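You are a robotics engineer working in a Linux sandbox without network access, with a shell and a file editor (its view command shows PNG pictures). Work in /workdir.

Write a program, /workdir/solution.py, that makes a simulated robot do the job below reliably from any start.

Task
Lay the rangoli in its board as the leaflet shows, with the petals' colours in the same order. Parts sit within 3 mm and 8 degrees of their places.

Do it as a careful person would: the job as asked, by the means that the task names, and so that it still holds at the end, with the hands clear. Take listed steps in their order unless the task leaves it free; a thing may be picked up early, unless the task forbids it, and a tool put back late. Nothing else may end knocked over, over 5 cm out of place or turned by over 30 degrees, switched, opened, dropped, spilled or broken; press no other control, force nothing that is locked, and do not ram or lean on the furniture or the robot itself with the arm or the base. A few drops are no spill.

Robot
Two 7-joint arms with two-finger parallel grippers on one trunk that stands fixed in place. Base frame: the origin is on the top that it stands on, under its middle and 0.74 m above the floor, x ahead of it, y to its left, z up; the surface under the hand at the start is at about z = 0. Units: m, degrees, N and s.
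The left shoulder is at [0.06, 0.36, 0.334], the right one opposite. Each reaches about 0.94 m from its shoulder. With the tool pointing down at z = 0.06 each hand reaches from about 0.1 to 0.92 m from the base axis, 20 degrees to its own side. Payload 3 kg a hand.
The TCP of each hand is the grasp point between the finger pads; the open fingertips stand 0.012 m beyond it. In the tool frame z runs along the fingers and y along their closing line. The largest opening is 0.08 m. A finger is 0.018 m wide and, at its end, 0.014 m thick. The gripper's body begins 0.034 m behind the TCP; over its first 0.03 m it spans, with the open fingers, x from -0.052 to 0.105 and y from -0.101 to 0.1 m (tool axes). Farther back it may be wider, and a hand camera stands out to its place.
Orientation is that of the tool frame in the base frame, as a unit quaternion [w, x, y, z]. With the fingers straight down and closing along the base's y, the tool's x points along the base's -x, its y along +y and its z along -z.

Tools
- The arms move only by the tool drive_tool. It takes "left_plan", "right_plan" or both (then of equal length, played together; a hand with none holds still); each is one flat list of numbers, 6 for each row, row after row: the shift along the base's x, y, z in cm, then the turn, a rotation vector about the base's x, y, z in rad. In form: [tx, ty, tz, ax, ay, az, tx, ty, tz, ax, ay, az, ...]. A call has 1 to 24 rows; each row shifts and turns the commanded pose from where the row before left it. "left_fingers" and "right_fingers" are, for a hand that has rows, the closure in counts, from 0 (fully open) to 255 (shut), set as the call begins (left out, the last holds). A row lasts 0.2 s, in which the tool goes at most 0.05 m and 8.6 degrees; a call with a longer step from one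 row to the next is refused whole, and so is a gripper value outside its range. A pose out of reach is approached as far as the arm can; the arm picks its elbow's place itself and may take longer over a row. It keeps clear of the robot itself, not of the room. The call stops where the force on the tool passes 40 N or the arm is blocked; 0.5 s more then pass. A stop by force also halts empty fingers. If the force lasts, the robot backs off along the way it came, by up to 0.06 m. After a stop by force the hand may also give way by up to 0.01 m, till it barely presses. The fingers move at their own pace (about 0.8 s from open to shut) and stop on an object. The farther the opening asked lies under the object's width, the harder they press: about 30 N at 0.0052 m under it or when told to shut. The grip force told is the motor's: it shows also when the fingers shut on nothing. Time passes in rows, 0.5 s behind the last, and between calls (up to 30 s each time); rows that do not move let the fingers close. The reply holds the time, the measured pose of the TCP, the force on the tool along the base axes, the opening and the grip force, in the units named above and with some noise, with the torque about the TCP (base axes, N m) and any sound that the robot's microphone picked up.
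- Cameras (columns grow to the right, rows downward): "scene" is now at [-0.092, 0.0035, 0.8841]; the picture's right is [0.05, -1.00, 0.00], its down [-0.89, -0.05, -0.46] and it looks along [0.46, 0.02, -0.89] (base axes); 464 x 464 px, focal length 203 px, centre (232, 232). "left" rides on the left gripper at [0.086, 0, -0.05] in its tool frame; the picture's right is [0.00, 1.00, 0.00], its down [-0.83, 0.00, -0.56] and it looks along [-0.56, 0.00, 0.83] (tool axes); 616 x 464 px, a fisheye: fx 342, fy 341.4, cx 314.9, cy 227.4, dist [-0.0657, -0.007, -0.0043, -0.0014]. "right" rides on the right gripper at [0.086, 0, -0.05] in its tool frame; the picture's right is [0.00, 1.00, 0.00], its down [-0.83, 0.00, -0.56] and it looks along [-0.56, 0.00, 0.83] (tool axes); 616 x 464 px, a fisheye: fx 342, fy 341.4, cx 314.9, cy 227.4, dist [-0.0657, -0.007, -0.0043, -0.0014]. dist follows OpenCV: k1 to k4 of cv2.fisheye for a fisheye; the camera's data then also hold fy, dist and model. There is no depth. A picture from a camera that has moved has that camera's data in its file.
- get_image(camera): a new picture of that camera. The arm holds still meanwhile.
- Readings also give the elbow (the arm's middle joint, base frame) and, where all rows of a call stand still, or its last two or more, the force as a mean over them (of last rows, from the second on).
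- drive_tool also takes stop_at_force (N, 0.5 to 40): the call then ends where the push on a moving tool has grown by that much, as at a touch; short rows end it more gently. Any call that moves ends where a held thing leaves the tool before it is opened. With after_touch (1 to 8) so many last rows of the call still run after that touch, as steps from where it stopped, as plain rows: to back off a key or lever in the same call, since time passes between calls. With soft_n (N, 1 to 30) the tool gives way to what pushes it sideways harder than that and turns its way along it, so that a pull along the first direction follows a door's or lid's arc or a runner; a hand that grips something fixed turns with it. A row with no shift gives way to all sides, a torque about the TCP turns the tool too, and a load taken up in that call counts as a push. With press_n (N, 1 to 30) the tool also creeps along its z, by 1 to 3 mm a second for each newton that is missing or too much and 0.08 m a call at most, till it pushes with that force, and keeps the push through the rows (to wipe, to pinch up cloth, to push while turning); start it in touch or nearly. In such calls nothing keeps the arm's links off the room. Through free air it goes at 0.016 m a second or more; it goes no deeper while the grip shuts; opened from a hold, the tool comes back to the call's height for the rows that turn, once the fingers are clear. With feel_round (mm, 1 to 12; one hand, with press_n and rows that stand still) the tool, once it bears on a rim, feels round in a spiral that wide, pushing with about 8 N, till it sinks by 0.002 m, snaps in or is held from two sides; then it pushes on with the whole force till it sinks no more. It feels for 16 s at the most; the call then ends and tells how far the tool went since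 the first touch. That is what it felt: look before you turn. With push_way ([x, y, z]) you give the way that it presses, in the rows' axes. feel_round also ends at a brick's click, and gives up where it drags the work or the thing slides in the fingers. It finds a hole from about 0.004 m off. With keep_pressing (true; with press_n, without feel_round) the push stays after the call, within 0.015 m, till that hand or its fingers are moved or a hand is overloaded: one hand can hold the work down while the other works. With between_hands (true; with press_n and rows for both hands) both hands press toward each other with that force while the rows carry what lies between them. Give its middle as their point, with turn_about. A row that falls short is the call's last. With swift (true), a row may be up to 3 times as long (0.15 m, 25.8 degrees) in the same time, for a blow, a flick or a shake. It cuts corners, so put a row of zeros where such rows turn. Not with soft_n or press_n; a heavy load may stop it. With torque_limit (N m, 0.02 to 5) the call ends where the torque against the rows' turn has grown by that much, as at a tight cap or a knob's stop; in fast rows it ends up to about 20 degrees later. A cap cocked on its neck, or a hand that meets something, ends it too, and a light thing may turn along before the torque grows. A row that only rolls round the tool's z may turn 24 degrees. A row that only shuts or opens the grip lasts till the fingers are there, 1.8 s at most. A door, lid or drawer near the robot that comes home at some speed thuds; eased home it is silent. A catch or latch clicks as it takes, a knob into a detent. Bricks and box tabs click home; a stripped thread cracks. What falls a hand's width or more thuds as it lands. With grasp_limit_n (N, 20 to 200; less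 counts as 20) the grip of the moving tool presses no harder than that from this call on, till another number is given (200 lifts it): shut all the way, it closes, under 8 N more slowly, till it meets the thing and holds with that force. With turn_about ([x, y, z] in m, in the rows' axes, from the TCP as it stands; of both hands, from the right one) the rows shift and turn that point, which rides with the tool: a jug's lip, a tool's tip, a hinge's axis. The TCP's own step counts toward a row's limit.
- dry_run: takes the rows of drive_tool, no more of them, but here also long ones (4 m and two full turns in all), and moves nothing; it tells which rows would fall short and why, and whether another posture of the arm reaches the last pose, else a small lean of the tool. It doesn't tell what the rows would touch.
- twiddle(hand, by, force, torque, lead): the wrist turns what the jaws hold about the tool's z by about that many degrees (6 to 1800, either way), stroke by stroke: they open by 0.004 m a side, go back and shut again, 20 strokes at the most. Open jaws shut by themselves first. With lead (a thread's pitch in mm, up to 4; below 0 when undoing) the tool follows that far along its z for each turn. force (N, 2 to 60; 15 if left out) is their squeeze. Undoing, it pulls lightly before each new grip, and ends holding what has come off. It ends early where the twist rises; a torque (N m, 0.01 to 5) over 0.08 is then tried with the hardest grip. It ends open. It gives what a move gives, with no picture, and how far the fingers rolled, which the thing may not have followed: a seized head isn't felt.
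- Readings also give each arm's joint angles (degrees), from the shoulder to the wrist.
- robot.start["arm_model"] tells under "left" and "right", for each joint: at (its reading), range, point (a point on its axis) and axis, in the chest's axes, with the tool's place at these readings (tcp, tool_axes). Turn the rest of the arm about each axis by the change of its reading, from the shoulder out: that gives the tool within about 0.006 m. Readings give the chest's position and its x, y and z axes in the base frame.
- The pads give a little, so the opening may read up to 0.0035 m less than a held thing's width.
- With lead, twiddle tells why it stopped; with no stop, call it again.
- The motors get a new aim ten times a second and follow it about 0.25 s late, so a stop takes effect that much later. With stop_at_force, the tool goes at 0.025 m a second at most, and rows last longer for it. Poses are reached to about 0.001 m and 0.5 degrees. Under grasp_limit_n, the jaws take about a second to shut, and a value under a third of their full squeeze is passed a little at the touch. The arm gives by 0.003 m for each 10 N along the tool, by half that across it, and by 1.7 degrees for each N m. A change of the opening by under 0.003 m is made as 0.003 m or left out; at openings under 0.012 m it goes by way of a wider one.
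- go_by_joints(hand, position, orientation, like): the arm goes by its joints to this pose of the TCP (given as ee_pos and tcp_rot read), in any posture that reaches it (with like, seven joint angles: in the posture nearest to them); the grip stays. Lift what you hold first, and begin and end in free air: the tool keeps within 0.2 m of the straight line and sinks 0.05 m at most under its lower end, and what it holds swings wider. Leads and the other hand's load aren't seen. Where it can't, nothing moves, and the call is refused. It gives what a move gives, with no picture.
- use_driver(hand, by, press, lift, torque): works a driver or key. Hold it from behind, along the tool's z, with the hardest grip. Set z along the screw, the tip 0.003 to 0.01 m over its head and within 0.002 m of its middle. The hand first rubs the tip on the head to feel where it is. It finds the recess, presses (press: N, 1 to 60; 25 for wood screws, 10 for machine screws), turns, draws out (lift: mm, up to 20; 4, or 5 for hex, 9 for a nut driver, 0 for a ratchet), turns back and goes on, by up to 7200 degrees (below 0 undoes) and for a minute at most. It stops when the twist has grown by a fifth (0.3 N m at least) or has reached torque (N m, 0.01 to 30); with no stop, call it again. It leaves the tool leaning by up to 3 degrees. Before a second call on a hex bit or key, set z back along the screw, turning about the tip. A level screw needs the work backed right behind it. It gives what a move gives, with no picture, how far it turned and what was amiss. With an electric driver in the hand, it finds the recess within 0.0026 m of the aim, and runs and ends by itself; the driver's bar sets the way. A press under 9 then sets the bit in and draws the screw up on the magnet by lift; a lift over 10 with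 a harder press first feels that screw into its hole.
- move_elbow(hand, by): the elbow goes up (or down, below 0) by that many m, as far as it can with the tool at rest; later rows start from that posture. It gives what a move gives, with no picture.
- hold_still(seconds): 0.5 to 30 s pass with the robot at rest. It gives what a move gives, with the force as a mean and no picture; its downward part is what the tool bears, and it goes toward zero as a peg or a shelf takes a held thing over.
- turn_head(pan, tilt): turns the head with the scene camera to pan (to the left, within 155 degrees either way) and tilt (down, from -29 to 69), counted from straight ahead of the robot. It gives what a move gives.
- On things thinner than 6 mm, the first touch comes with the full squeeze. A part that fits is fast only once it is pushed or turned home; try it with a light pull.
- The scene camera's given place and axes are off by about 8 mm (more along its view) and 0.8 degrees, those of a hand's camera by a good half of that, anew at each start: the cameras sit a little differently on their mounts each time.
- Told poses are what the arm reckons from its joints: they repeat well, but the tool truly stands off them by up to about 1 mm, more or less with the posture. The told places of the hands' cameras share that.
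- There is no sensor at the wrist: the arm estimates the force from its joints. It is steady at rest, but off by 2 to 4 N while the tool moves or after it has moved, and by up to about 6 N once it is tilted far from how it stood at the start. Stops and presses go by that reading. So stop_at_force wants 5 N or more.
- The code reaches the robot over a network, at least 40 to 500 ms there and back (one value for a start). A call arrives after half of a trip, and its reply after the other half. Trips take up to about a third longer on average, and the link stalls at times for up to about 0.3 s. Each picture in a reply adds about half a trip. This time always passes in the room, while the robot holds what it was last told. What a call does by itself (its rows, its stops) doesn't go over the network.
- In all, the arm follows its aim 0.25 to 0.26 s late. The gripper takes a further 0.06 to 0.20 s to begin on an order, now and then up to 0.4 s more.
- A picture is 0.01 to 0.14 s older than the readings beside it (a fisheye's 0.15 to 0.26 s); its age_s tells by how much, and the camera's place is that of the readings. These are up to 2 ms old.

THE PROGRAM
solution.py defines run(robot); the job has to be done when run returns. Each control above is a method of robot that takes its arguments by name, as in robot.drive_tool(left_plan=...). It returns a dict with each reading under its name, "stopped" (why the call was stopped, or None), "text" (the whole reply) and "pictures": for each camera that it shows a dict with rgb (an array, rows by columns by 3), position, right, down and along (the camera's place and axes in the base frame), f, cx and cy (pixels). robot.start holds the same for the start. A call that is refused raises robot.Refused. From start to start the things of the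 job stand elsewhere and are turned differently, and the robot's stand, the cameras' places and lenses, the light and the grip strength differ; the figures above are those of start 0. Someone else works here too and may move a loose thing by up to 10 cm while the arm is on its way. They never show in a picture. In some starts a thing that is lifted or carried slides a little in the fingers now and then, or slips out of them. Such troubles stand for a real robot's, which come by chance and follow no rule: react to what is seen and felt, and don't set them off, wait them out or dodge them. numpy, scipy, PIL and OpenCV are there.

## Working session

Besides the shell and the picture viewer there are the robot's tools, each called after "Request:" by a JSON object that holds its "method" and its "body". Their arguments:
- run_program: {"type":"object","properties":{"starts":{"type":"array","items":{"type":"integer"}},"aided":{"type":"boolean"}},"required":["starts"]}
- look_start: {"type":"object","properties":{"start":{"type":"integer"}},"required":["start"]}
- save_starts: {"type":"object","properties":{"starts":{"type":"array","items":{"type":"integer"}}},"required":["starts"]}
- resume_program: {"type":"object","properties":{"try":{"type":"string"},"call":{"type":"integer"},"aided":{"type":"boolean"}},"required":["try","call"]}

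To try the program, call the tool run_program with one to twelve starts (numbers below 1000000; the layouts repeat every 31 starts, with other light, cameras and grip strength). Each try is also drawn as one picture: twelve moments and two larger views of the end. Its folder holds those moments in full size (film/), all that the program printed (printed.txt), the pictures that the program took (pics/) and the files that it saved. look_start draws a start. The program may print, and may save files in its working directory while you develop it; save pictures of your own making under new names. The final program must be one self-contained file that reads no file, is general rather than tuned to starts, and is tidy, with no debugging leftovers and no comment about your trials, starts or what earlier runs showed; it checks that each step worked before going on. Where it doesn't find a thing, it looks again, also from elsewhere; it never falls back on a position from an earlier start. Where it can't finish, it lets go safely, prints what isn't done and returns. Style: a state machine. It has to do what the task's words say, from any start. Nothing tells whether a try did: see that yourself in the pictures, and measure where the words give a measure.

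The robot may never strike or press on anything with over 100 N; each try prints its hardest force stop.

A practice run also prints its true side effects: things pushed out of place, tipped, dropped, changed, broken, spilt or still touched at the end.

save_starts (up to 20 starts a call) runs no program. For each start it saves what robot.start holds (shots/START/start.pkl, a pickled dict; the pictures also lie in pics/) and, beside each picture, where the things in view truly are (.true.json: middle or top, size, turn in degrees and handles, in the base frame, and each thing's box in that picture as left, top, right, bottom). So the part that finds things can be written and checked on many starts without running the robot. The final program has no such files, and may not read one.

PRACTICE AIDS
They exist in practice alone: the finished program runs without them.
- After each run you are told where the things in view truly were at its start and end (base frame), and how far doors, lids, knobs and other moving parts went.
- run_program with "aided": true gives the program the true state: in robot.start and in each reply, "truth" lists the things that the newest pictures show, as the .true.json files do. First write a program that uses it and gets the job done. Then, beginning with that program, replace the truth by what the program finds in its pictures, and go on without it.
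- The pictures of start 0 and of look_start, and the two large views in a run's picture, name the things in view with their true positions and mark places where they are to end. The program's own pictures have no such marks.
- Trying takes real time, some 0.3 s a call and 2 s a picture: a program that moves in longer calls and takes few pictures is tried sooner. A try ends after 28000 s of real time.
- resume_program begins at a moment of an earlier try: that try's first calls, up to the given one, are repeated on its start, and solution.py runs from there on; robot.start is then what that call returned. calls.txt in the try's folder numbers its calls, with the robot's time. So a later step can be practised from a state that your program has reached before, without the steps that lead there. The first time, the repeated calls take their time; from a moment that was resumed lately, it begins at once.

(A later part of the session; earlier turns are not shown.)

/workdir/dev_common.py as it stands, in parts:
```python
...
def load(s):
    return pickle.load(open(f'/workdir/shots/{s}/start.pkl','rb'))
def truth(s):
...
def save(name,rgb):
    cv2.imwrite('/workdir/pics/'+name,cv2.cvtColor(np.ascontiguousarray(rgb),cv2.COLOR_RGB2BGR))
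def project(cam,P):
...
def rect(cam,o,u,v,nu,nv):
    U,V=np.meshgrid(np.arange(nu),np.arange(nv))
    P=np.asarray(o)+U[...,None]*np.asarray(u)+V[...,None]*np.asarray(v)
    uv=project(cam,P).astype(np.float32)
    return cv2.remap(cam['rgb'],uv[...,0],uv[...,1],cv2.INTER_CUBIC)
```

View /workdir/pics/c1.png

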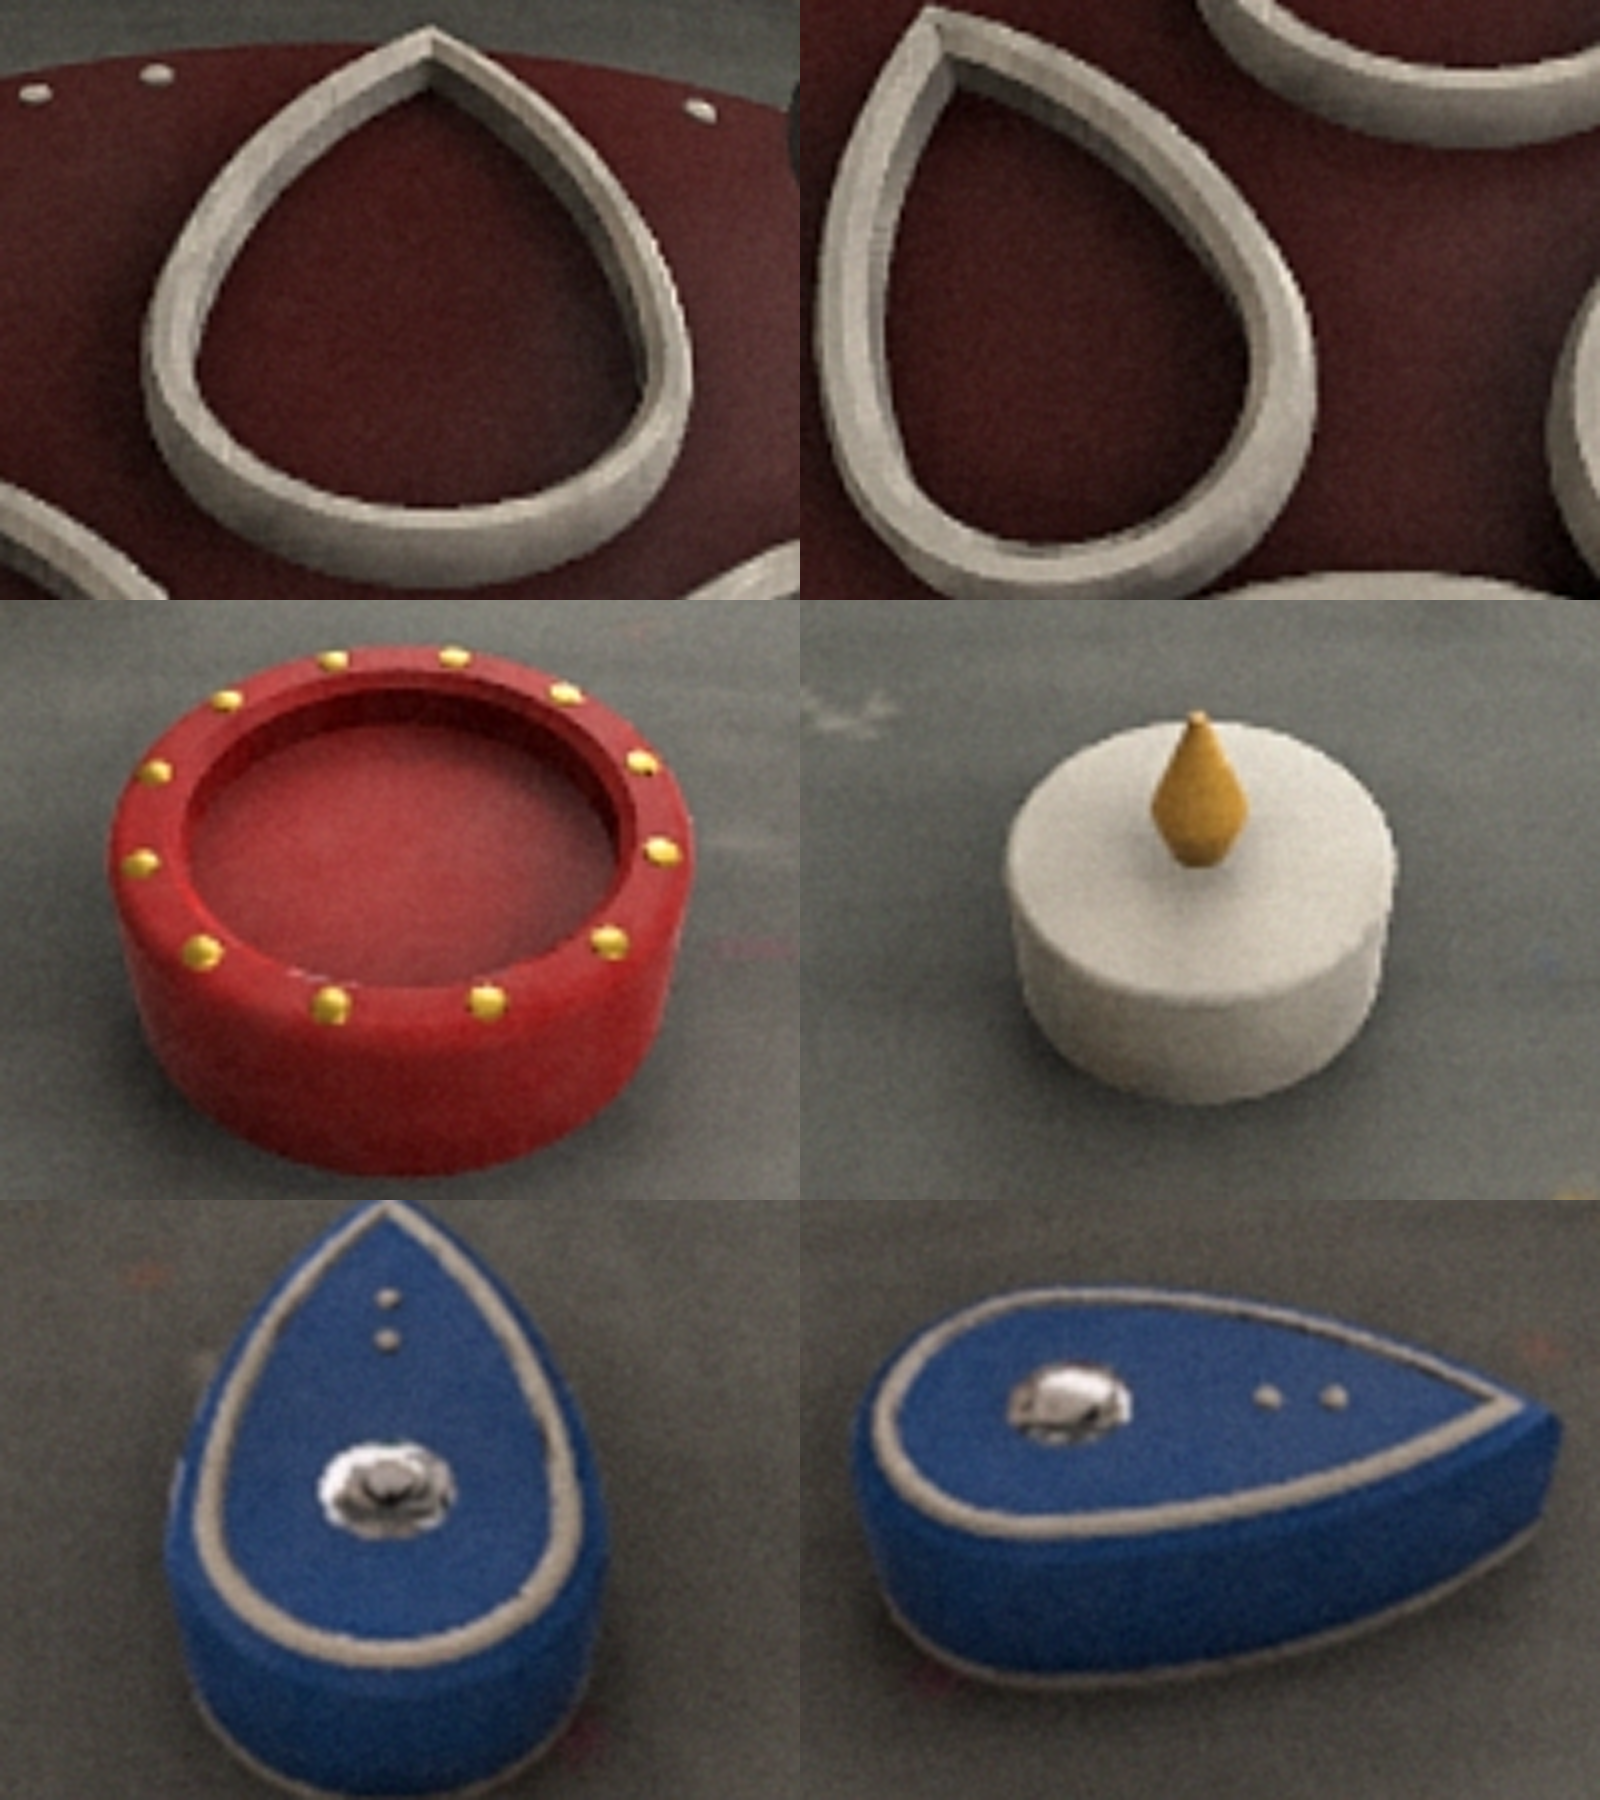

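```bash
cd /workdir; python3 -c "
from dev_common import *
L=pickle.load(open('runs/004_start0/log.pkl','rb'))
C=[r['pictures'][h] for h,r,_ in L]
r=0.00035; n=920
a=np.radians(-95); u=np.array([np.cos(a),np.sin(a),0]); v=np.array([np.sin(a),-np.cos(a),0])
ims=[rect(C[i],np.array([0.365,-0.065,0.018])-u*r*n/2-v*r*n/2,u*r,v*r,n,n) for i in (7,3)]
save('c2.png',np.hstack(ims))
"
```

```text
(no output)
```

View /workdir/pics/c2.png

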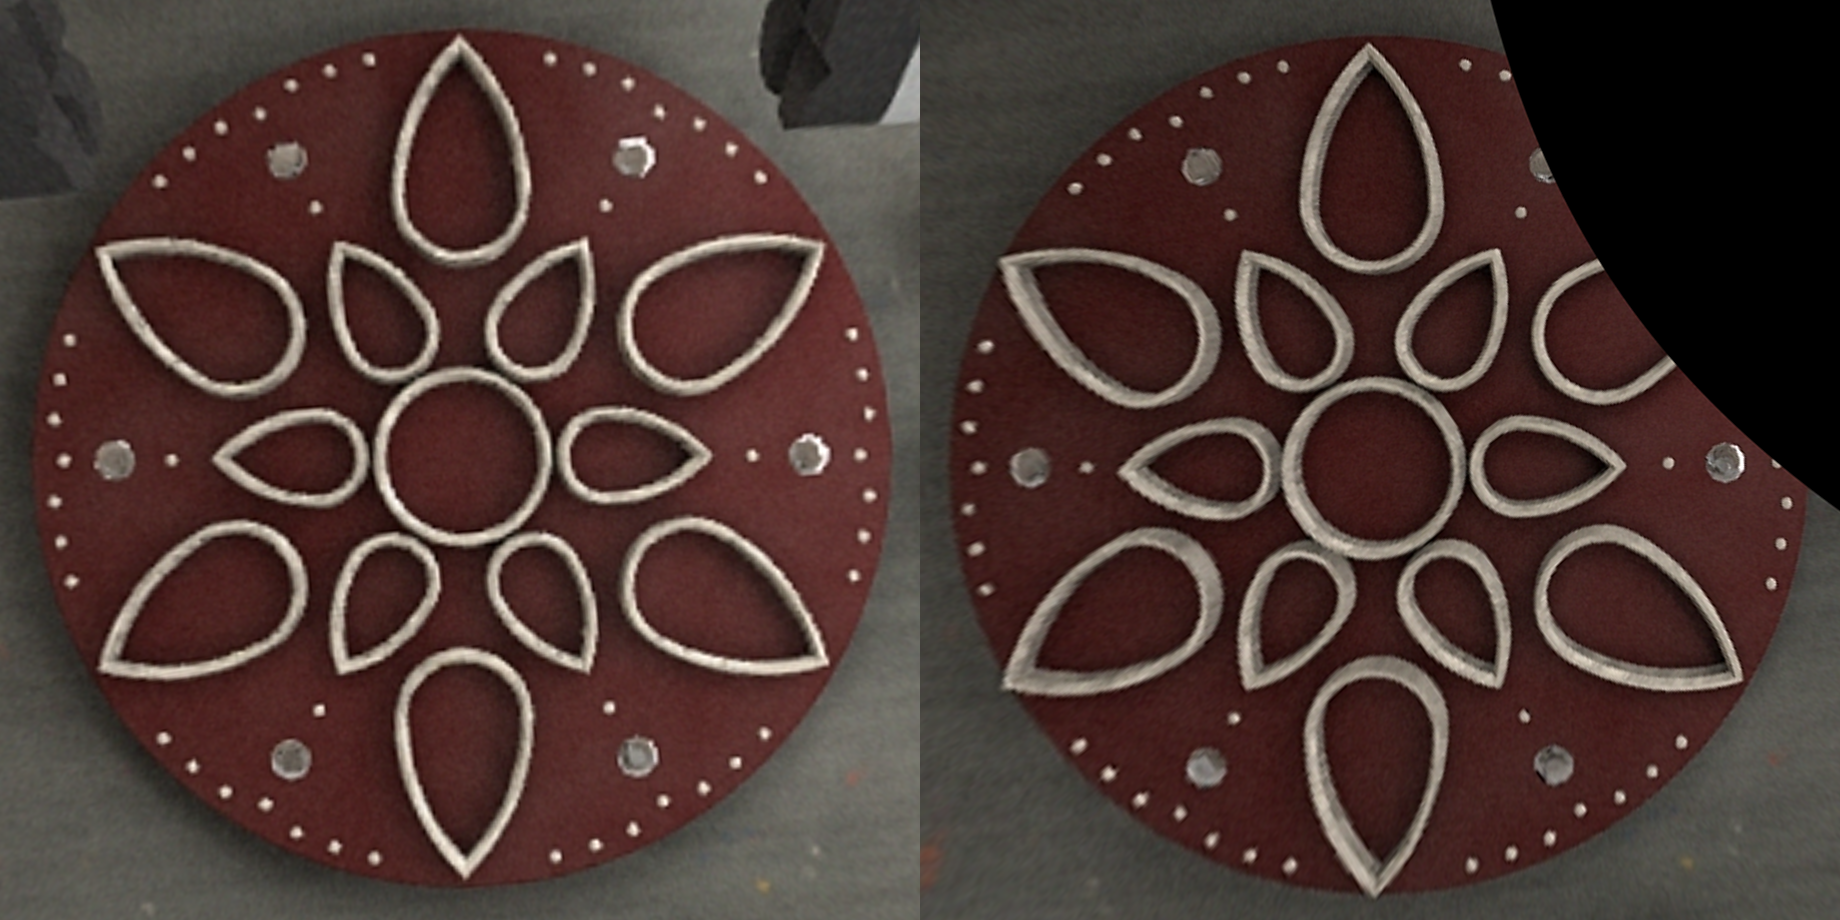

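```bash
cd /workdir; cat > dev_ba.py <<'E'
from dev_common import *
from scipy.optimize import least_squares
from scipy.spatial.transform import Rotation as Rot
np.set_printoptions(precision=3,suppress=True,linewidth=160)
def dots(p):
    r1,r2,r3,da=p
    out=[]
    for k in range(6):
        for r,a in [(r1,0),(r2,0)]+[(r3,j*da) for j in (-3,-2,-1,1,2,3)]:
            t=np.radians(k*60+a); out.append([r*np.cos(t),r*np.sin(t),0])
    return np.array(out)
def blobs(rgb):
    g=rgb[...,1].astype(np.float32)
    g=cv2.GaussianBlur(g,(0,0),0.7)
    bg=cv2.morphologyEx(g,cv2.MORPH_OPEN,cv2.getStructuringElement(cv2.MORPH_ELLIPSE,(13,13)))
    th=g-bg
    n,lab,st,cen=cv2.connectedComponentsWithStats((th>25).astype(np.uint8))
    out=[]
    for i in range(1,n):
        x,y,w,h,a=st[i]
        if a>150 or max(w,h)>15 or a<2: continue
        sl=np.s_[max(y-2,0):y+h+2,max(x-2,0):x+w+2]
        t=th[sl]; wgt=np.clip(t-0.3*t.max(),0,0.4*t.max()); Y,X=np.mgrid[sl][:,:t.shape[0],:t.shape[1]]
        out.append([(X*wgt).sum()/wgt.sum(),(Y*wgt).sum()/wgt.sum()])
    return np.array(out)
def adj(c,x,intr=None):
    R=np.array([c['right'],c['down'],c['along']]).T
    U,_,V=np.linalg.svd(R); R=U@V
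    R2=R@Rot.from_rotvec(np.radians(x[3:6])).as_matrix()
    c=dict(c); c['position']=c['position']+R@x[:3]/1000; c['right'],c['down'],c['along']=R2.T
    if intr is not None:
        c['f']=c['f']*(1+intr[0]/100); c['fy']=c['fy']*(1+intr[0]/100); c['cx']+=intr[1]; c['cy']+=intr[2]
        c['dist']=c['dist']+np.array([intr[3]/100,0,0,0])
    return c
def world(D,b):
    return Rot.from_euler('z',b[3],degrees=True).apply(D)+np.array(b[:3])/1000
if __name__=='__main__':
  L=pickle.load(open('runs/004_start0/log.pkl','rb'))
  C=[r['pictures'][h] for h,r,_ in L][:9]
  Bs=[blobs(c['rgb']) for c in C]
  x=np.zeros(6); b=np.array([365,-65,18,-95.]); dp=np.array([.102,.140,.144,5.8]); intr=np.zeros(4)
  def match(thr,per=None):
    M=[]
    for i,(c,B) in enumerate(zip(C,Bs)):
        cc=adj(c,x,intr)
        uv=project(cc,world(dots(dp),b))
        d=np.linalg.norm(uv[:,None]-B[None],axis=2); j=d.argmin(1); ok=d.min(1)<thr
        M.append((np.where(ok)[0],B[j[ok]]))
    return M
  for thr in (7,5,3,2.5):
    M=match(thr)
    def res(p):
        W=world(dots(dp),p[6:10])
        return np.concatenate([(project(adj(c,p[:6]),W[i])-uv).ravel() for c,(i,uv) in zip(C,M)])
    s=least_squares(res,np.r_[x,b],loss='soft_l1'); x=s.x[:6]; b=s.x[6:]
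    print(thr,[len(m[0]) for m in M],x,b,np.std(s.fun))
  for fi in (0,1):
    def res(p):
        W=world(dots(p[:4]*[1,1,0,1]+[0,0,dp[2],0]),b)
        return np.concatenate([(project(adj(c,p[8+6*k:14+6*k],p[4:8]*fi),W[i])-uv).ravel() for k,(c,(i,uv)) in enumerate(zip(C,M))])
    s=least_squares(res,np.r_[dp,intr,np.tile(x,len(C))],loss='soft_l1',f_scale=0.3,x_scale='jac')
    print(s.x[:8]*[1000,1000,1000,1,1,1,1,1],np.std(s.fun),np.median(np.abs(s.fun))); print(s.x[8:].reshape(-1,6))
    def res(p):
        W=world(dots(p[10:14]),p[6:10])
        return np.concatenate([(project(adj(c,p[:6],p[14:18]*fi),W[i])-uv).ravel() for c,(i,uv) in zip(C,M)])
    s=least_squares(res,np.r_[x,b,dp,intr],loss='soft_l1',x_scale='jac')
    print('joint',s.x[:10],s.x[10:14]*[1000,1000,1000,1],s.x[14:],np.std(s.fun))
E
python3 dev_ba.py
```

```text
7 [40, 40, 40, 40, 40, 37, 36, 48, 15] [ 0.088 -0.879 -1.933  0.104 -0.089  0.249] [364.385 -65.975  18.675 -94.825] 0.5168283525971976
5 [40, 40, 40, 40, 40, 40, 35, 48, 15] [ 0.088 -0.883 -1.949  0.105 -0.09   0.251] [364.375 -65.989  18.685 -94.826] 0.47814788505801276
3 [40, 40, 40, 40, 40, 40, 35, 48, 15] [ 0.088 -0.883 -1.949  0.105 -0.09   0.251] [364.375 -65.989  18.685 -94.826] 0.47814788505801276
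2.5 [40, 40, 40, 40, 40, 40, 35, 48, 15] [ 0.088 -0.883 -1.949  0.105 -0.09   0.251] [364.375 -65.989  18.685 -94.826] 0.47814788505801276
[  102.001   140.014 61804.274     5.729   -31.433   -38.281    10.766    15.891] 0.20201620683006433 0.08567191634779192
[[ 0.01  -1.317 -2.152 -0.014 -0.061  0.304]
 [-0.166 -1.216 -2.023  0.046 -0.09   0.295]
 [ 0.215 -1.68  -1.931 -0.077 -0.093  0.204]
 [ 0.751 -1.502 -2.267 -0.032 -0.186  0.189]
 [ 0.116 -0.66  -1.669  0.165 -0.175  0.32 ]
 [ 0.449 -0.798 -2.257  0.186 -0.212  0.23 ]
 [-0.014 -0.949 -1.723 -0.015 -0.033  0.217]
 [ 0.564 -1.627 -2.217 -0.033 -0.149  0.23 ]
 [ 0.428 -0.965 -1.582  0.056 -0.121  0.279]]
joint [  0.156  -0.944  -1.794   0.092  -0.108   0.264 364.369 -65.99   18.772 -94.847] [101.89  139.766 143.814   5.73 ] [0. 0. 0. 0.] 0.35308688950189104
[   102.043    139.992 319251.962      5.729      0.418      1.611      0.148     -0.205] 0.17956439659675394 0.07240061875295112
[[ 0.401 -1.39  -3.291 -0.059  0.155  0.312]
 [ 0.058 -1.335 -2.88  -0.024  0.156  0.305]
 [ 0.422 -1.808 -2.792 -0.149  0.157  0.215]
 [ 0.952 -1.632 -3.133 -0.104  0.066  0.202]
 [ 0.338 -0.787 -2.534  0.092  0.071  0.331]
 [ 0.677 -0.917 -3.114  0.116  0.035  0.241]
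 [ 0.124 -1.071 -2.344 -0.108  0.253  0.226]
 [ 0.848 -1.69  -3.513 -0.073  0.087  0.231]
 [ 0.404 -1.025 -2.107 -0.014  0.198  0.291]]
joint [  0.292  -0.726  -1.229  -0.066   0.058   0.269 364.368 -65.99   18.757 -94.844] [101.967 139.978 144.043   5.729] [-0.311  1.059  1.098  0.021] 0.34575266901569235
```

```bash
cd /workdir; python3 -c "
from dev_common import *
S={'left':np.array([.06,.36]),'right':np.array([.06,-.36])}
rows=[]
mind=[]
for s in range(31):
    T=truth(s)
    b=[t for t in T if 'board' in t['name']][0]; l=[t for t in T if 'leaflet' in t['name']][0]
    mug=[t for t in T if 'mug' in t['name']]
    a=np.radians(l['yaw']); u=np.array([np.cos(a),np.sin(a)]); n=np.array([-np.sin(a),np.cos(a)])
    parts=[t for t in T if any(k in t['name'] for k in ('petal','dish','tea l'))]
    bc=np.array(b['centre'][:2])
    print(s,'board dist L %.2f R %.2f'%tuple(np.linalg.norm(bc-S[h]) for h in S),'gap to leaflet %.3f'%(-(bc-l['centre'][:2])@n-0.0965),end=' | ')
    for t in parts:
        p=np.array(t['centre'][:2]); dl,dr=[np.linalg.norm(p-S[h]) for h in S]
        q=p-l['centre'][:2]; dleaf=np.hypot(max(abs(q@u)-.21,0),max(abs(q@n)-.0965,0))
        mind.append((min(np.linalg.norm(p-o['centre'][:2]) for o in parts if o is not t),t['name'],s))
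        if min(dl,dr)<0.26: print('%s(%.2f,%.2f) L%.2f R%.2f y%d;'%(t['name'][:8],*p,dl,dr,t['yaw']),end=' ')
        if dleaf<0.08: print('LEAF %s %.3f;'%(t['name'][:8],dleaf),end=' ')
        if np.hypot(*p)<0.15: print('POLE %s %.2f %.2f;'%(t['name'][:8],*p),end=' ')
        if np.linalg.norm(p-bc)<0.195: print('BOARD %s %.3f;'%(t['name'][:8],np.linalg.norm(p-bc)),end=' ')
    print()
print(sorted(mind)[:10])
"
```

```text
0 board dist L 0.52 R 0.42 gap to leaflet 0.199 | small gr(0.16,-0.15) L0.52 R0.23 y-101; large pi(0.20,0.23) L0.19 R0.60 y-11; large pi(0.29,0.36) L0.23 R0.75 y23; 
1 board dist L 0.27 R 0.69 gap to leaflet 0.260 | LEAF small ye 0.060; small gr(0.09,0.18) L0.19 R0.54 y-81; small gr(0.24,-0.19) L0.58 R0.25 y26; POLE tea ligh 0.09 0.04; 
2 board dist L 0.53 R 0.42 gap to leaflet 0.216 | LEAF small ye 0.065; small ye(0.24,-0.42) L0.80 R0.20 y100; large or(0.14,0.19) L0.19 R0.56 y-40; large bl(0.26,0.32) L0.20 R0.71 y161; 
3 board dist L 0.59 R 0.37 gap to leaflet 0.184 | small ye(0.22,-0.36) L0.73 R0.16 y153; small gr(0.24,-0.49) L0.87 R0.22 y175; large or(0.14,0.15) L0.23 R0.51 y-80; large bl(0.24,0.34) L0.19 R0.72 y-21; LEAF large pi 0.074; LEAF lamp dis 0.074; 
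4 board dist L 0.54 R 0.36 gap to leaflet 0.205 | small ye(0.24,-0.43) L0.81 R0.19 y-9; small gr(0.14,-0.48) L0.85 R0.14 y-97; large bl(0.16,0.15) L0.23 R0.52 y50; large or(0.24,0.28) L0.20 R0.67 y-149; LEAF lamp dis 0.069; tea ligh(0.12,-0.25) L0.61 R0.13 y-113; 
5 board dist L 0.68 R 0.32 gap to leaflet 0.221 | LEAF large pi 0.075; LEAF tea ligh 0.073; 
6 board dist L 0.48 R 0.45 gap to leaflet 0.222 | small ye(0.30,-0.34) L0.74 R0.25 y117; LEAF small gr 0.050; large bl(0.29,0.38) L0.24 R0.78 y-115; large or(0.19,0.24) L0.17 R0.62 y-164; tea ligh(0.15,-0.21) L0.57 R0.18 y-96; 
7 board dist L 0.62 R 0.40 gap to leaflet 0.186 | small ye(0.23,-0.37) L0.75 R0.17 y22; large bl(0.07,0.12) L0.24 R0.48 y-169; POLE large bl 0.07 0.12; POLE large pi 0.11 0.04; large bl(0.23,0.33) L0.17 R0.71 y-136; lamp dis(0.29,-0.48) L0.87 R0.26 y142; 
8 board dist L 0.53 R 0.28 gap to leaflet 0.305 | small gr(0.23,-0.40) L0.78 R0.17 y-115; small ye(0.28,-0.49) L0.88 R0.25 y-67; large pi(0.26,0.24) L0.24 R0.64 y120; large bl(0.19,0.27) L0.16 R0.64 y91; LEAF large or 0.072; tea ligh(0.29,-0.36) L0.75 R0.23 y-69; 
9 board dist L 0.68 R 0.32 gap to leaflet 0.209 | small ye(0.28,-0.48) L0.86 R0.25 y-134; small gr(0.17,-0.20) L0.57 R0.19 y157; small ye(0.11,-0.54) L0.90 R0.18 y-88; POLE large pi 0.12 -0.05; 
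10 board dist L 0.60 R 0.37 gap to leaflet 0.180 | small ye(0.18,-0.17) L0.54 R0.23 y77; small gr(0.13,-0.56) L0.92 R0.21 y-71; large bl(0.22,0.25) L0.20 R0.63 y-15; lamp dis(0.23,-0.40) L0.77 R0.17 y-40; LEAF tea ligh 0.059; 
11 board dist L 0.54 R 0.44 gap to leaflet 0.193 | small ye(0.10,-0.24) L0.60 R0.12 y-162; small gr(0.27,-0.37) L0.76 R0.21 y21; LEAF small ye 0.067; small gr(0.27,-0.27) L0.67 R0.22 y138; LEAF large pi 0.068; large or(0.29,0.35) L0.23 R0.75 y-76; large pi(0.21,0.30) L0.16 R0.68 y-133; large or(0.19,0.16) L0.24 R0.54 y-177; POLE large bl 0.12 0.01; 
12 board dist L 0.44 R 0.47 gap to leaflet 0.183 | POLE small gr 0.11 -0.03; small ye(0.12,-0.16) L0.53 R0.21 y103; small gr(0.17,-0.28) L0.65 R0.14 y-130; small gr(0.28,-0.48) L0.87 R0.25 y21; large or(0.10,0.18) L0.18 R0.55 y-86; large pi(0.21,0.26) L0.18 R0.64 y-96; 
13 board dist L 0.66 R 0.32 gap to leaflet 0.213 | LEAF small ye 0.059; large pi(0.16,0.21) L0.18 R0.58 y-1; lamp dis(0.22,-0.47) L0.85 R0.20 y-31; 
14 board dist L 0.38 R 0.45 gap to leaflet 0.244 | small ye(0.27,-0.24) L0.64 R0.24 y12; small ye(0.11,-0.20) L0.56 R0.17 y-49; small gr(0.27,-0.44) L0.83 R0.22 y129; small ye(0.19,-0.27) L0.64 R0.16 y-158; large pi(0.28,0.39) L0.22 R0.78 y91; large or(0.27,0.28) L0.23 R0.68 y-79; LEAF lamp dis 0.077; 
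15 board dist L 0.48 R 0.49 gap to leaflet 0.188 | small gr(0.28,-0.28) L0.68 R0.24 y121; small ye(0.21,-0.42) L0.80 R0.16 y164; small gr(0.18,-0.14) L0.51 R0.25 y-162; large pi(0.10,0.19) L0.17 R0.55 y-84; large pi(0.25,0.22) L0.24 R0.61 y-120; tea ligh(0.19,-0.23) L0.61 R0.18 y157; 
16 board dist L 0.68 R 0.30 gap to leaflet 0.225 | small gr(0.27,-0.46) L0.84 R0.23 y-143; LEAF small gr 0.071; 
17 board dist L 0.68 R 0.32 gap to leaflet 0.219 | small gr(0.14,-0.53) L0.89 R0.19 y55; small ye(0.28,-0.46) L0.85 R0.25 y19; LEAF small gr 0.062; small ye(0.15,-0.26) L0.63 R0.13 y-12; LEAF large pi 0.069; POLE large pi 0.10 0.01; 
18 board dist L 0.64 R 0.30 gap to leaflet 0.246 | small ye(0.10,-0.57) L0.93 R0.21 y105; POLE large or 0.14 0.01; large bl(0.12,0.17) L0.20 R0.53 y135; 
19 board dist L 0.49 R 0.47 gap to leaflet 0.195 | small gr(0.25,-0.45) L0.83 R0.21 y-92; small ye(0.30,-0.27) L0.68 R0.26 y-57; small ye(0.31,-0.34) L0.74 R0.25 y141; large pi(0.25,0.23) L0.23 R0.62 y71; LEAF large or 0.078; large bl(0.11,0.13) L0.24 R0.49 y97; 
20 board dist L 0.51 R 0.43 gap to leaflet 0.196 | small gr(0.09,-0.19) L0.55 R0.17 y-88; small ye(0.18,-0.24) L0.61 R0.17 y-139; small gr(0.15,-0.17) L0.53 R0.22 y-168; large pi(0.16,0.24) L0.15 R0.61 y-70; LEAF tea ligh 0.078; 
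21 board dist L 0.55 R 0.40 gap to leaflet 0.175 | small ye(0.29,-0.31) L0.71 R0.23 y-173; POLE large or 0.13 0.02; large bl(0.27,0.39) L0.21 R0.78 y-172; LEAF large pi 0.067; large bl(0.31,0.30) L0.26 R0.71 y129; lamp dis(0.20,-0.32) L0.69 R0.15 y96; tea ligh(0.22,-0.53) L0.91 R0.24 y-16; 
22 board dist L 0.36 R 0.64 gap to leaflet 0.195 | small ye(0.15,-0.16) L0.53 R0.21 y74; small gr(0.16,0.12) L0.26 R0.49 y162; small ye(0.29,-0.25) L0.65 R0.26 y-110; large pi(0.27,0.44) L0.22 R0.83 y-9; 
23 board dist L 0.66 R 0.29 gap to leaflet 0.237 | POLE large pi 0.10 -0.04; LEAF large bl 0.063; lamp dis(0.07,-0.54) L0.90 R0.18 y-2; 
24 board dist L 0.49 R 0.45 gap to leaflet 0.187 | small ye(0.30,-0.39) L0.79 R0.24 y171; small gr(0.29,-0.27) L0.68 R0.25 y-66; small ye(0.29,-0.45) L0.84 R0.25 y-51; large bl(0.23,0.40) L0.17 R0.78 y-145; large or(0.07,0.10) L0.26 R0.47 y-144; POLE large or 0.07 0.10; large bl(0.26,0.28) L0.21 R0.67 y70; lamp dis(0.20,-0.32) L0.69 R0.14 y-109; 
25 board dist L 0.29 R 0.67 gap to leaflet 0.210 | large or(0.22,0.49) L0.20 R0.86 y-96; 
26 board dist L 0.59 R 0.39 gap to leaflet 0.182 | large pi(0.26,0.38) L0.20 R0.77 y-158; large pi(0.17,0.14) L0.24 R0.51 y46; large bl(0.27,0.21) L0.26 R0.61 y102; 
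27 board dist L 0.58 R 0.42 gap to leaflet 0.175 | large or(0.12,-0.12) L0.48 R0.25 y-72; large bl(0.17,0.28) L0.14 R0.65 y101; POLE large pi 0.09 0.10; LEAF large bl 0.042; 
28 board dist L 0.53 R 0.39 gap to leaflet 0.208 | small ye(0.29,-0.46) L0.85 R0.25 y-80; small gr(0.09,-0.21) L0.58 R0.15 y110; small ye(0.22,-0.31) L0.69 R0.16 y145; LEAF large pi 0.045; large bl(0.08,0.12) L0.24 R0.48 y5; POLE large bl 0.08 0.12; lamp dis(0.19,-0.47) L0.84 R0.17 y115; 
29 board dist L 0.53 R 0.37 gap to leaflet 0.257 | small gr(0.26,-0.33) L0.71 R0.20 y175; LEAF small ye 0.056; small ye(0.10,-0.22) L0.58 R0.15 y65; large bl(0.22,0.33) L0.17 R0.71 y157; 
30 board dist L 0.61 R 0.39 gap to leaflet 0.188 | LEAF small gr 0.048; small gr(0.22,-0.50) L0.88 R0.21 y97; LEAF large pi 0.065; large bl(0.13,0.18) L0.19 R0.55 y102; large or(0.19,0.27) L0.16 R0.65 y-100; LEAF lamp dis 0.070; tea ligh(0.16,-0.23) L0.60 R0.16 y26; 
[(np.float64(0.05458937625582477), 'small green petal', 18), (np.float64(0.05458937625582477), 'small yellow petal', 18), (np.float64(0.055154328932550685), 'small green petal', 28), (np.float64(0.055154328932550685), 'small green petal', 28), (np.float64(0.06003332407921454), 'small green petal', 2), (np.float64(0.06003332407921454), 'small green petal', 2), (np.float64(0.06074537019394976), 'small green petal', 27), (np.float64(0.06074537019394976), 'small yellow petal', 27), (np.float64(0.06126989472816157), 'lamp dish', 19), (np.float64(0.06126989472816157), 'small green petal', 19)]
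```

```bash
cd /workdir; cat > dev_kin.py <<'E'
import numpy as np
from scipy.spatial.transform import Rotation as Rot
SH={'left':np.array([.06,.36,.334]),'right':np.array([.06,-.36,.334])}
SIDE={'left':-1,'right':1}
UP,OFF,FORE,WOFF,TOOL=.316,.0825,.384,.088,.207
LIM=np.array([[-164,164],[-99,99],[-164,164],[6,174],[-164,164],[-33,179],[-209,119.]])
def rot(ax,a):
    a=np.asarray(a,float); c,s=np.cos(a),np.sin(a); R=np.zeros(a.shape+(3,3)); i,j=(ax+1)%3,(ax+2)%3
    R[...,ax,ax]=1; R[...,i,i]=c; R[...,j,j]=c; R[...,i,j]=-s; R[...,j,i]=s
    return R
def frames(h,j):
    q=np.radians(np.asarray(j,float)); s=SIDE[h]
    R1=rot(2,s*q[...,0]); R2=R1@rot(1,q[...,1]); R3=R2@rot(2,s*q[...,2]); R4=R3@rot(1,q[...,3])
    R5=R4@rot(2,s*q[...,4]); R6=R5@rot(1,q[...,5]); R7=R6@rot(2,s*q[...,6])
    S=np.broadcast_to(SH[h],R1.shape[:-1]); E=S+R3@[OFF,0,UP]; W=E+R4@[-OFF,0,FORE]; P=W+R6@[-WOFF,0,TOOL]
    return [(S,R1),(S,R2),(E,R3),(E,R4),(W,R5),(W,R6),(P,R7)]
def fk(h,j): return frames(h,j)[-1]
def ik(h,p,R,j7):
    """all postures for the tool pose at each of the angles j7; rows of nan where none"""
    s=SIDE[h]; j7=np.asarray(j7,float)
    R6=R@rot(2,-s*np.radians(j7)); x6,y6,z7=R6[...,0],R6[...,1],R6[...,2]
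    V=p-TOOL*z7+WOFF*x6-SH[h]; d2=(V*V).sum(-1)
    l1,l2=np.hypot(UP,OFF),np.hypot(FORE,OFF)
    with np.errstate(invalid='ignore',divide='ignore'):
        q4=np.arccos((d2-l1*l1-l2*l2)/(2*l1*l2))+np.arctan2(OFF,UP)+np.arctan2(OFF,FORE)
        c=OFF*np.sin(q4)+FORE+UP*np.cos(q4); e=OFF*np.cos(q4)-OFF-UP*np.sin(q4)
        a,b=(V*z7).sum(-1),-(V*x6).sum(-1); out=[]
        for br in (-1,1):
            q6=np.arctan2(b,a)+br*np.arccos(c/np.hypot(a,b))
            z5=np.cos(q6)[...,None]*z7-np.sin(q6)[...,None]*x6
            x4=(V-c[...,None]*z5)/e[...,None]; y4=np.cross(z5,x4)
            q5=np.arctan2(-(y6*x4).sum(-1),(y6*y4).sum(-1))
            z3=np.cos(q4)[...,None]*z5-np.sin(q4)[...,None]*x4; x3=np.cross(y4,z3)
            for f in (1,-1):
                q=[s*np.arctan2(f*z3[...,1],f*z3[...,0]),f*np.arccos(z3[...,2]),s*np.arctan2(f*y4[...,2],-f*x3[...,2]),q4,s*q5,(q6+np.pi/2)%(2*np.pi)-np.pi/2,np.radians(j7)+0*q4]
                out.append(np.degrees(np.stack(q,-1)))
    return np.stack(out,-2)
def quat2R(q): return Rot.from_quat([q[1],q[2],q[3],q[0]]).as_matrix()
def R2quat(R): x,y,z,w=Rot.from_matrix(R).as_quat(); return [float(w),float(x),float(y),float(z)]
def toolR(yaw,tilt=0,roll=0):
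    return rot(2,np.radians(yaw))@rot(1,np.radians(tilt))@rot(0,np.radians(roll))@np.diag([-1.,1,-1])
if __name__=='__main__':
    import pickle
    np.set_printoptions(precision=2,suppress=True,linewidth=160)
    L=pickle.load(open('runs/004_start0/log.pkl','rb'))
    for h,_,r in L:
        j=r[h+'_joint angles']; p,R=fk(h,j); p0=np.array(r[h+'_ee_pos']); R0=quat2R(r[h+'_tcp_rot'])
        S=ik(h,p,R,j[6])
        print(h,(p-p0)*1000,np.degrees(Rot.from_matrix(R@R0.T).as_rotvec()),np.nanmin(np.abs(S-j).max(1)))
E
python3 dev_kin.py
```

```text
right [-0.34  0.09 -0.15] [-0.08  0.06  0.11] 1.4210854715202004e-14
right [-0.33 -0.03 -0.16] [-0.01  0.08 -0.08] 1.2759793222016924e-12
right [ 0.18 -0.25 -0.26] [ 0.01  0.04 -0.12] 8.526512829121202e-14
right [-0.29  0.27 -0.16] [-0.   -0.01  0.1 ] 2.7711166694643907e-13
right [-0.59  0.18 -0.18] [0.04 0.02 0.01] 1.4672707493446069e-12
right [ 0.12 -0.08 -0.15] [ 0.07 -0.02 -0.  ] 1.4210854715202004e-14
right [-0.15  0.13  0.29] [ 0.05  0.03 -0.  ] 1.4210854715202004e-14
right [-0.1   0.12  0.27] [-0.04 -0.05  0.03] 5.684341886080802e-14
right [-0.14 -0.2   0.04] [-0.03  0.03  0.06] 4.973799150320701e-14
right [0.23 0.37 0.09] [ 0.04 -0.01 -0.02] 2.842170943040401e-14
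right [0.4  0.26 0.19] [-0.07 -0.03 -0.05] 4.263256414560601e-14
right [ 0.24 -0.4   0.49] [ 0.04 -0.01 -0.01] 2.1316282072803006e-14
left [ 0.02 -0.32  0.09] [-0.01  0.08  0.04] 2.1671553440683056e-13
left [-0.02  0.3   0.1 ] [-0.1   0.05  0.08] 7.105427357601002e-14
```

```bash
cd /workdir; cat > dev_exp.py <<'E'
import numpy as np, pickle, os, time
from dev_kin import *
np.set_printoptions(precision=3,suppress=True,linewidth=200)
class X:
    def __init__(s,robot): s.robot=robot; s.r=robot.start; s.log=[]
    def pose(s,h): return np.array(s.r[h+'_ee_pos']),quat2R(s.r[h+'_tcp_rot'])
    def j(s,h): return np.array(s.r[h+'_joint angles'])
    def rep(s,tag,h,p,R,t):
        p1,R1=s.pose(h); r=s.r
        print(tag,h,np.round(p,3),'err',np.round((p1-p)*1000,1),np.round(np.degrees(Rot.from_matrix(R1@R.T).as_rotvec()),1),r['stopped'],r[h+'_joint angles'],r['clock'],round(time.time()-t,2),'w',r[h+'_width'],r[h+'_grasp_force'],r[h+'_contact_force'])
    def rows(s,h,p,R,step=0.045):
        p0,R0=s.pose(h); d=np.array(p)-p0; rv=Rot.from_matrix(R@R0.T).as_rotvec()
        n=int(max(1,np.ceil(np.linalg.norm(d)/step),np.ceil(np.degrees(np.linalg.norm(rv))/8)))
        return [float(x) for x in list(d*100/n)+list(rv/n)],n
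    def move(s,h,p,R,step=0.045,**kw):
        row,n=s.rows(h,p,R,step); t=time.time()
        while n>0:
            k=min(n,24); n-=k
            s.r=s.robot.drive_tool(**{h+'_plan':row*k},**kw)
        s.rep('move',h,np.array(p),R,t); return s.r
    def go(s,h,j):
        p,R=fk(h,j); t=time.time()
        try: s.r=s.robot.go_by_joints(hand=h,position=[float(x) for x in p],orientation=R2quat(R),like=[float(x) for x in j])
        except s.robot.Refused as e:
            print('REFUSED',h,np.round(j,1),p,e); return False
        s.rep('go %s'%np.round(j,1).tolist(),h,p,R,t); return True
    def near(s,h,p,R,j0=None):
        j0=s.j(h) if j0 is None else np.array(j0)
        S=ik(h,np.array(p),R,np.arange(-205,116,1.)).reshape(-1,7)
        S=S[((S>LIM[:,0]+4)&(S<LIM[:,1]-4)).all(1)]
        return S[np.argmin(np.linalg.norm(S-j0,axis=1))]
    def snap(s,c,tag=None):
        r=s.robot.get_image(camera=c); s.log.append((c,r['pictures'][c],{k:v for k,v in s.r.items() if k!='pictures'},tag,r.get('truth')))
    def done(s): pickle.dump(s.log,open('log.pkl','wb'))
E
cat > solution.py <<'E'
import sys; sys.path.insert(0,'/workdir')
from dev_exp import *
def run(robot):
    x=X(robot); print(os.getcwd())
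    x.go('left',x.near('left',[0.36,0.13,0.3],toolR(0)))
    print(x.r['text'])
    x.move('right',[0.36,-0.15,0.36],toolR(90,-35)); x.snap('right')
    x.move('left',[0.36,0.13,0.3],toolR(90)); x.snap('right')
    x.move('right',[0.36,-0.10,0.30],toolR(90,-55)); x.snap('right')
    x.move('left',[0.36,0.13,0.3],toolR(0)); x.snap('right')
    x.snap('scene')
    x.move('left',[0.45,0.45,0.35],toolR(0))
    x.move('right',[0.33,-0.05,0.25],toolR(90))
    x.move('right',[0.28,-0.05,0.15],toolR(170,-10)); x.snap('right')
    x.move('right',[0.28,0.15,0.15],toolR(140,-10)); x.snap('right')
    x.move('right',[0.4,-0.05,0.3],toolR(90))
    x.go('right',x.near('right',[0.45,-0.45,0.3],toolR(0),[0,0,0,140,0,45,0])); x.snap('scene')
    r=robot.drive_tool(left_plan=[0]*6,left_fingers=128); x.r=r; print(r['left_width'],r['clock'])
    r=robot.drive_tool(left_plan=[0]*6,left_fingers=200); x.r=r; print(r['left_width'],r['clock'])
    r=robot.drive_tool(left_plan=[0]*6,left_fingers=255); x.r=r; print(r['left_width'],r['left_grasp_force'],r['clock'])
    x.move('left',[0.40,0.45,0.03],toolR(0)); x.snap('left')
    x.move('left',[0.40,0.45,0.005],toolR(0),step=0.002,stop_at_force=6); x.snap('left'); print(x.r['text'])
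    x.r=robot.drive_tool(left_plan=[0,0,1,0,0,0],left_fingers=0); x.rep('up','left',*x.pose('left'),0)
    x.move('left',[0.40,0.45,0.005],toolR(0),step=0.002,stop_at_force=6); x.snap('left')
    x.move('left',[0.40,0.45,0.2],toolR(0))
    t=time.time(); x.r=robot.move_elbow(hand='left',by=0.3); x.rep('elbow','left',*x.pose('left'),t)
    t=time.time(); x.r=robot.move_elbow(hand='left',by=-0.1); x.rep('elbow','left',*x.pose('left'),t)
    t=time.time(); x.r=robot.move_elbow(hand='left',by=0.3); x.rep('elbow','left',*x.pose('left'),t)
    x.done()
E
```

```text
(no output)
```

Request:
{"method": "run_program", "body": {"starts": [0]}}

```text
start 0: the program ran to its end; ended at 56 s after 33 calls; force stops 1, the hardest at 40 N; side effects: none; picture: runs/005_start0/film.png
truly, at the start (base frame, m): rangoli board middle [0.365, -0.065, 0.012], turned -95.0 degrees; small yellow petal middle [0.438, -0.357, 0.01], turned -117.0 degrees; small green petal middle [0.156, -0.155, 0.01], turned -101.0 degrees; small yellow petal middle [0.432, -0.264, 0.01], turned 160.0 degrees; small green petal middle [0.337, -0.263, 0.01], turned 175.0 degrees; small yellow petal middle [0.617, -0.347, 0.01], turned -23.0 degrees; small green petal middle [0.36, -0.323, 0.01], turned 167.0 degrees; large pink petal middle [0.198, 0.229, 0.01], turned -11.0 degrees; large orange petal middle [0.602, 0.323, 0.01], turned -125.0 degrees; large blue petal middle [0.337, 0.205, 0.01], turned -101.0 degrees; large pink petal middle [0.29, 0.356, 0.01], turned 23.0 degrees; large orange petal middle [0.487, 0.345, 0.01], turned -119.0 degrees; large blue petal middle [0.465, 0.236, 0.01], turned -86.0 degrees; lamp dish middle [0.344, -0.405, 0.01], turned -164.0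 degrees; tea light middle [0.511, -0.306, 0.017], turned -152.0 degrees; leaflet middle [0.659, 0.032, 0.133], turned -89.0 degrees
truly, at the end (base frame, m): rangoli board middle [0.365, -0.065, 0.012], turned -95.0 degrees; small yellow petal middle [0.438, -0.357, 0.01], turned -117.0 degrees; small green petal middle [0.156, -0.155, 0.01], turned -101.0 degrees; small yellow petal middle [0.432, -0.264, 0.01], turned 160.0 degrees; small green petal middle [0.337, -0.263, 0.01], turned 175.0 degrees; small yellow petal middle [0.617, -0.347, 0.01], turned -23.0 degrees; small green petal middle [0.36, -0.323, 0.01], turned 167.0 degrees; large pink petal middle [0.198, 0.229, 0.01], turned -11.0 degrees; large orange petal middle [0.602, 0.323, 0.01], turned -125.0 degrees; large blue petal middle [0.337, 0.205, 0.01], turned -101.0 degrees; large pink petal middle [0.29, 0.356, 0.01], turned 23.0 degrees; large orange petal middle [0.487, 0.345, 0.01], turned -119.0 degrees; large blue petal middle [0.465, 0.236, 0.01], turned -86.0 degrees; lamp dish middle [0.344, -0.405, 0.01], turned -164.0 degrees; tea light middle [0.511, -0.306, 0.017], turned -152.0 degrees; enamel mug middle [0.68, 0.47, 0.04], turned -78.0 degrees
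 [ 0.3  0.3 -0.8] [-0.1 -0.1  0. ] None [-0.3, 16.3, -6.9, 160.3, 31.2, 3.9, -38.1] 38.9 1.38 w 0.0 23.4 [-1.0, 0.8, -0.9]
move left [0.4   0.45  0.005] err [-0.2 -0.1  7.4] [-0.1  0.   0. ] stopped in row 11 (left hand): the force on the tool passed its limit at 40 N (the readings are from after the stop); the commanded pose is now the measured one [-5.4, 20.2, -1.4, 159.0, 33.6, 1.0, -40.3] 42.3 1.92 w 0.0 0.1 [-0.8, 1.8, 1.2]
clock: 42.3
left_ee_pos: [0.3998, 0.4499, 0.0124]
left_tcp_rot: [0.0, 0.0, 1.0, -0.001]
left_contact_force: [-0.8, 1.8, 1.2]
left_wrist_torque: [-0.02, -0.14, 0.09]
left_width: 0.0
left_grasp_force: 0.1
left_joint angles: [-5.4, 20.2, -1.4, 159.0, 33.6, 1.0, -40.3]
left_elbow: [0.2452, 0.38, 0.6021]
right_ee_pos: [0.45, -0.4493, 0.3]
right_tcp_rot: [-0.002, -0.001, 1.0, 0.0]
right_contact_force: [0.3, 0.7, -1.0]
right_wrist_torque: [-0.02, 0.07, 0.07]
right_width: 0.0799
right_grasp_force: 0.1
right_joint angles: [-4.6, -23.7, -8.0, 147.9, -4.0, 55.9, -9.8]
right_elbow: [0.0069, -0.3669, 0.656]
left joints allow a turn about the tool's z of: [250.0, -190.0]
chest position: [0.0001, 0.0001, 0.3341]
chest axes: [[1.0, 0.0, 0.0], [0.0, 1.0, 0.0], [0.0, 0.0, 1.0]]
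head pan, tilt: [3.0, 62.8]
stops so far: 1, the hardest at 40 N
stopped in row 11 (left hand): the force on the tool passed its limit at 40 N (the readings are from after the stop); the commanded pose is now the measured one
up left [0.4   0.45  0.022] err [0. 0. 0.] [0. 0. 0.] None [-2.5, 17.9, -4.5, 159.7, 32.2, 2.8, -39.0] 44.4 1798423355.44 w 0.0799 0.0 [-1.3, -0.1, -0.1]
move left [0.4   0.45  0.005] err [-0.5 -0.1  7.4] [ 0.  -0.1  0. ] stopped in row 8 (left hand): the force on the tool changed by as much as was asked; the commanded pose now lies on the row's line, as far along as the tool got [-5.5, 20.2, -1.3, 159.0, 33.5, 0.9, -40.2] 46.7 1.41 w 0.0799 0.2 [-1.6, 0.0, 1.2]
move left [0.4  0.45 0.2 ] err [-0.8 -0.5 -0.2] [-0.1 -0.2  0. ] None [11.5, -24.2, -29.7, 163.0, -18.4, 39.6, -1.6] 49.1 1.26 w 0.0799 0.0 [-1.3, -0.9, 0.4]
elbow left [0.4   0.45  0.199] err [0. 0. 0.] [0. 0. 0.] None [-6.0, -21.5, -10.0, 163.2, -5.7, 38.1, -10.8] 50.7 0.9 w 0.0799 0.2 [-0.7, -0.4, 0.0]
elbow left [0.4   0.45  0.199] err [0. 0. 0.] [0. 0. 0.] None [48.5, -49.8, -69.5, 158.7, -55.9, 59.6, 25.3] 53.1 1.57 w 0.0799 0.0 [-1.7, 0.4, -0.4]
elbow left [0.4  0.45 0.2 ] err [0. 0. 0.] [0. 0. 0.] None [6.0, -22.8, -23.4, 163.0, -14.0, 39.0, -4.8] 55.4 1.24 w 0.0799 0.0 [-1.2, -0.1, 0.0]
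```

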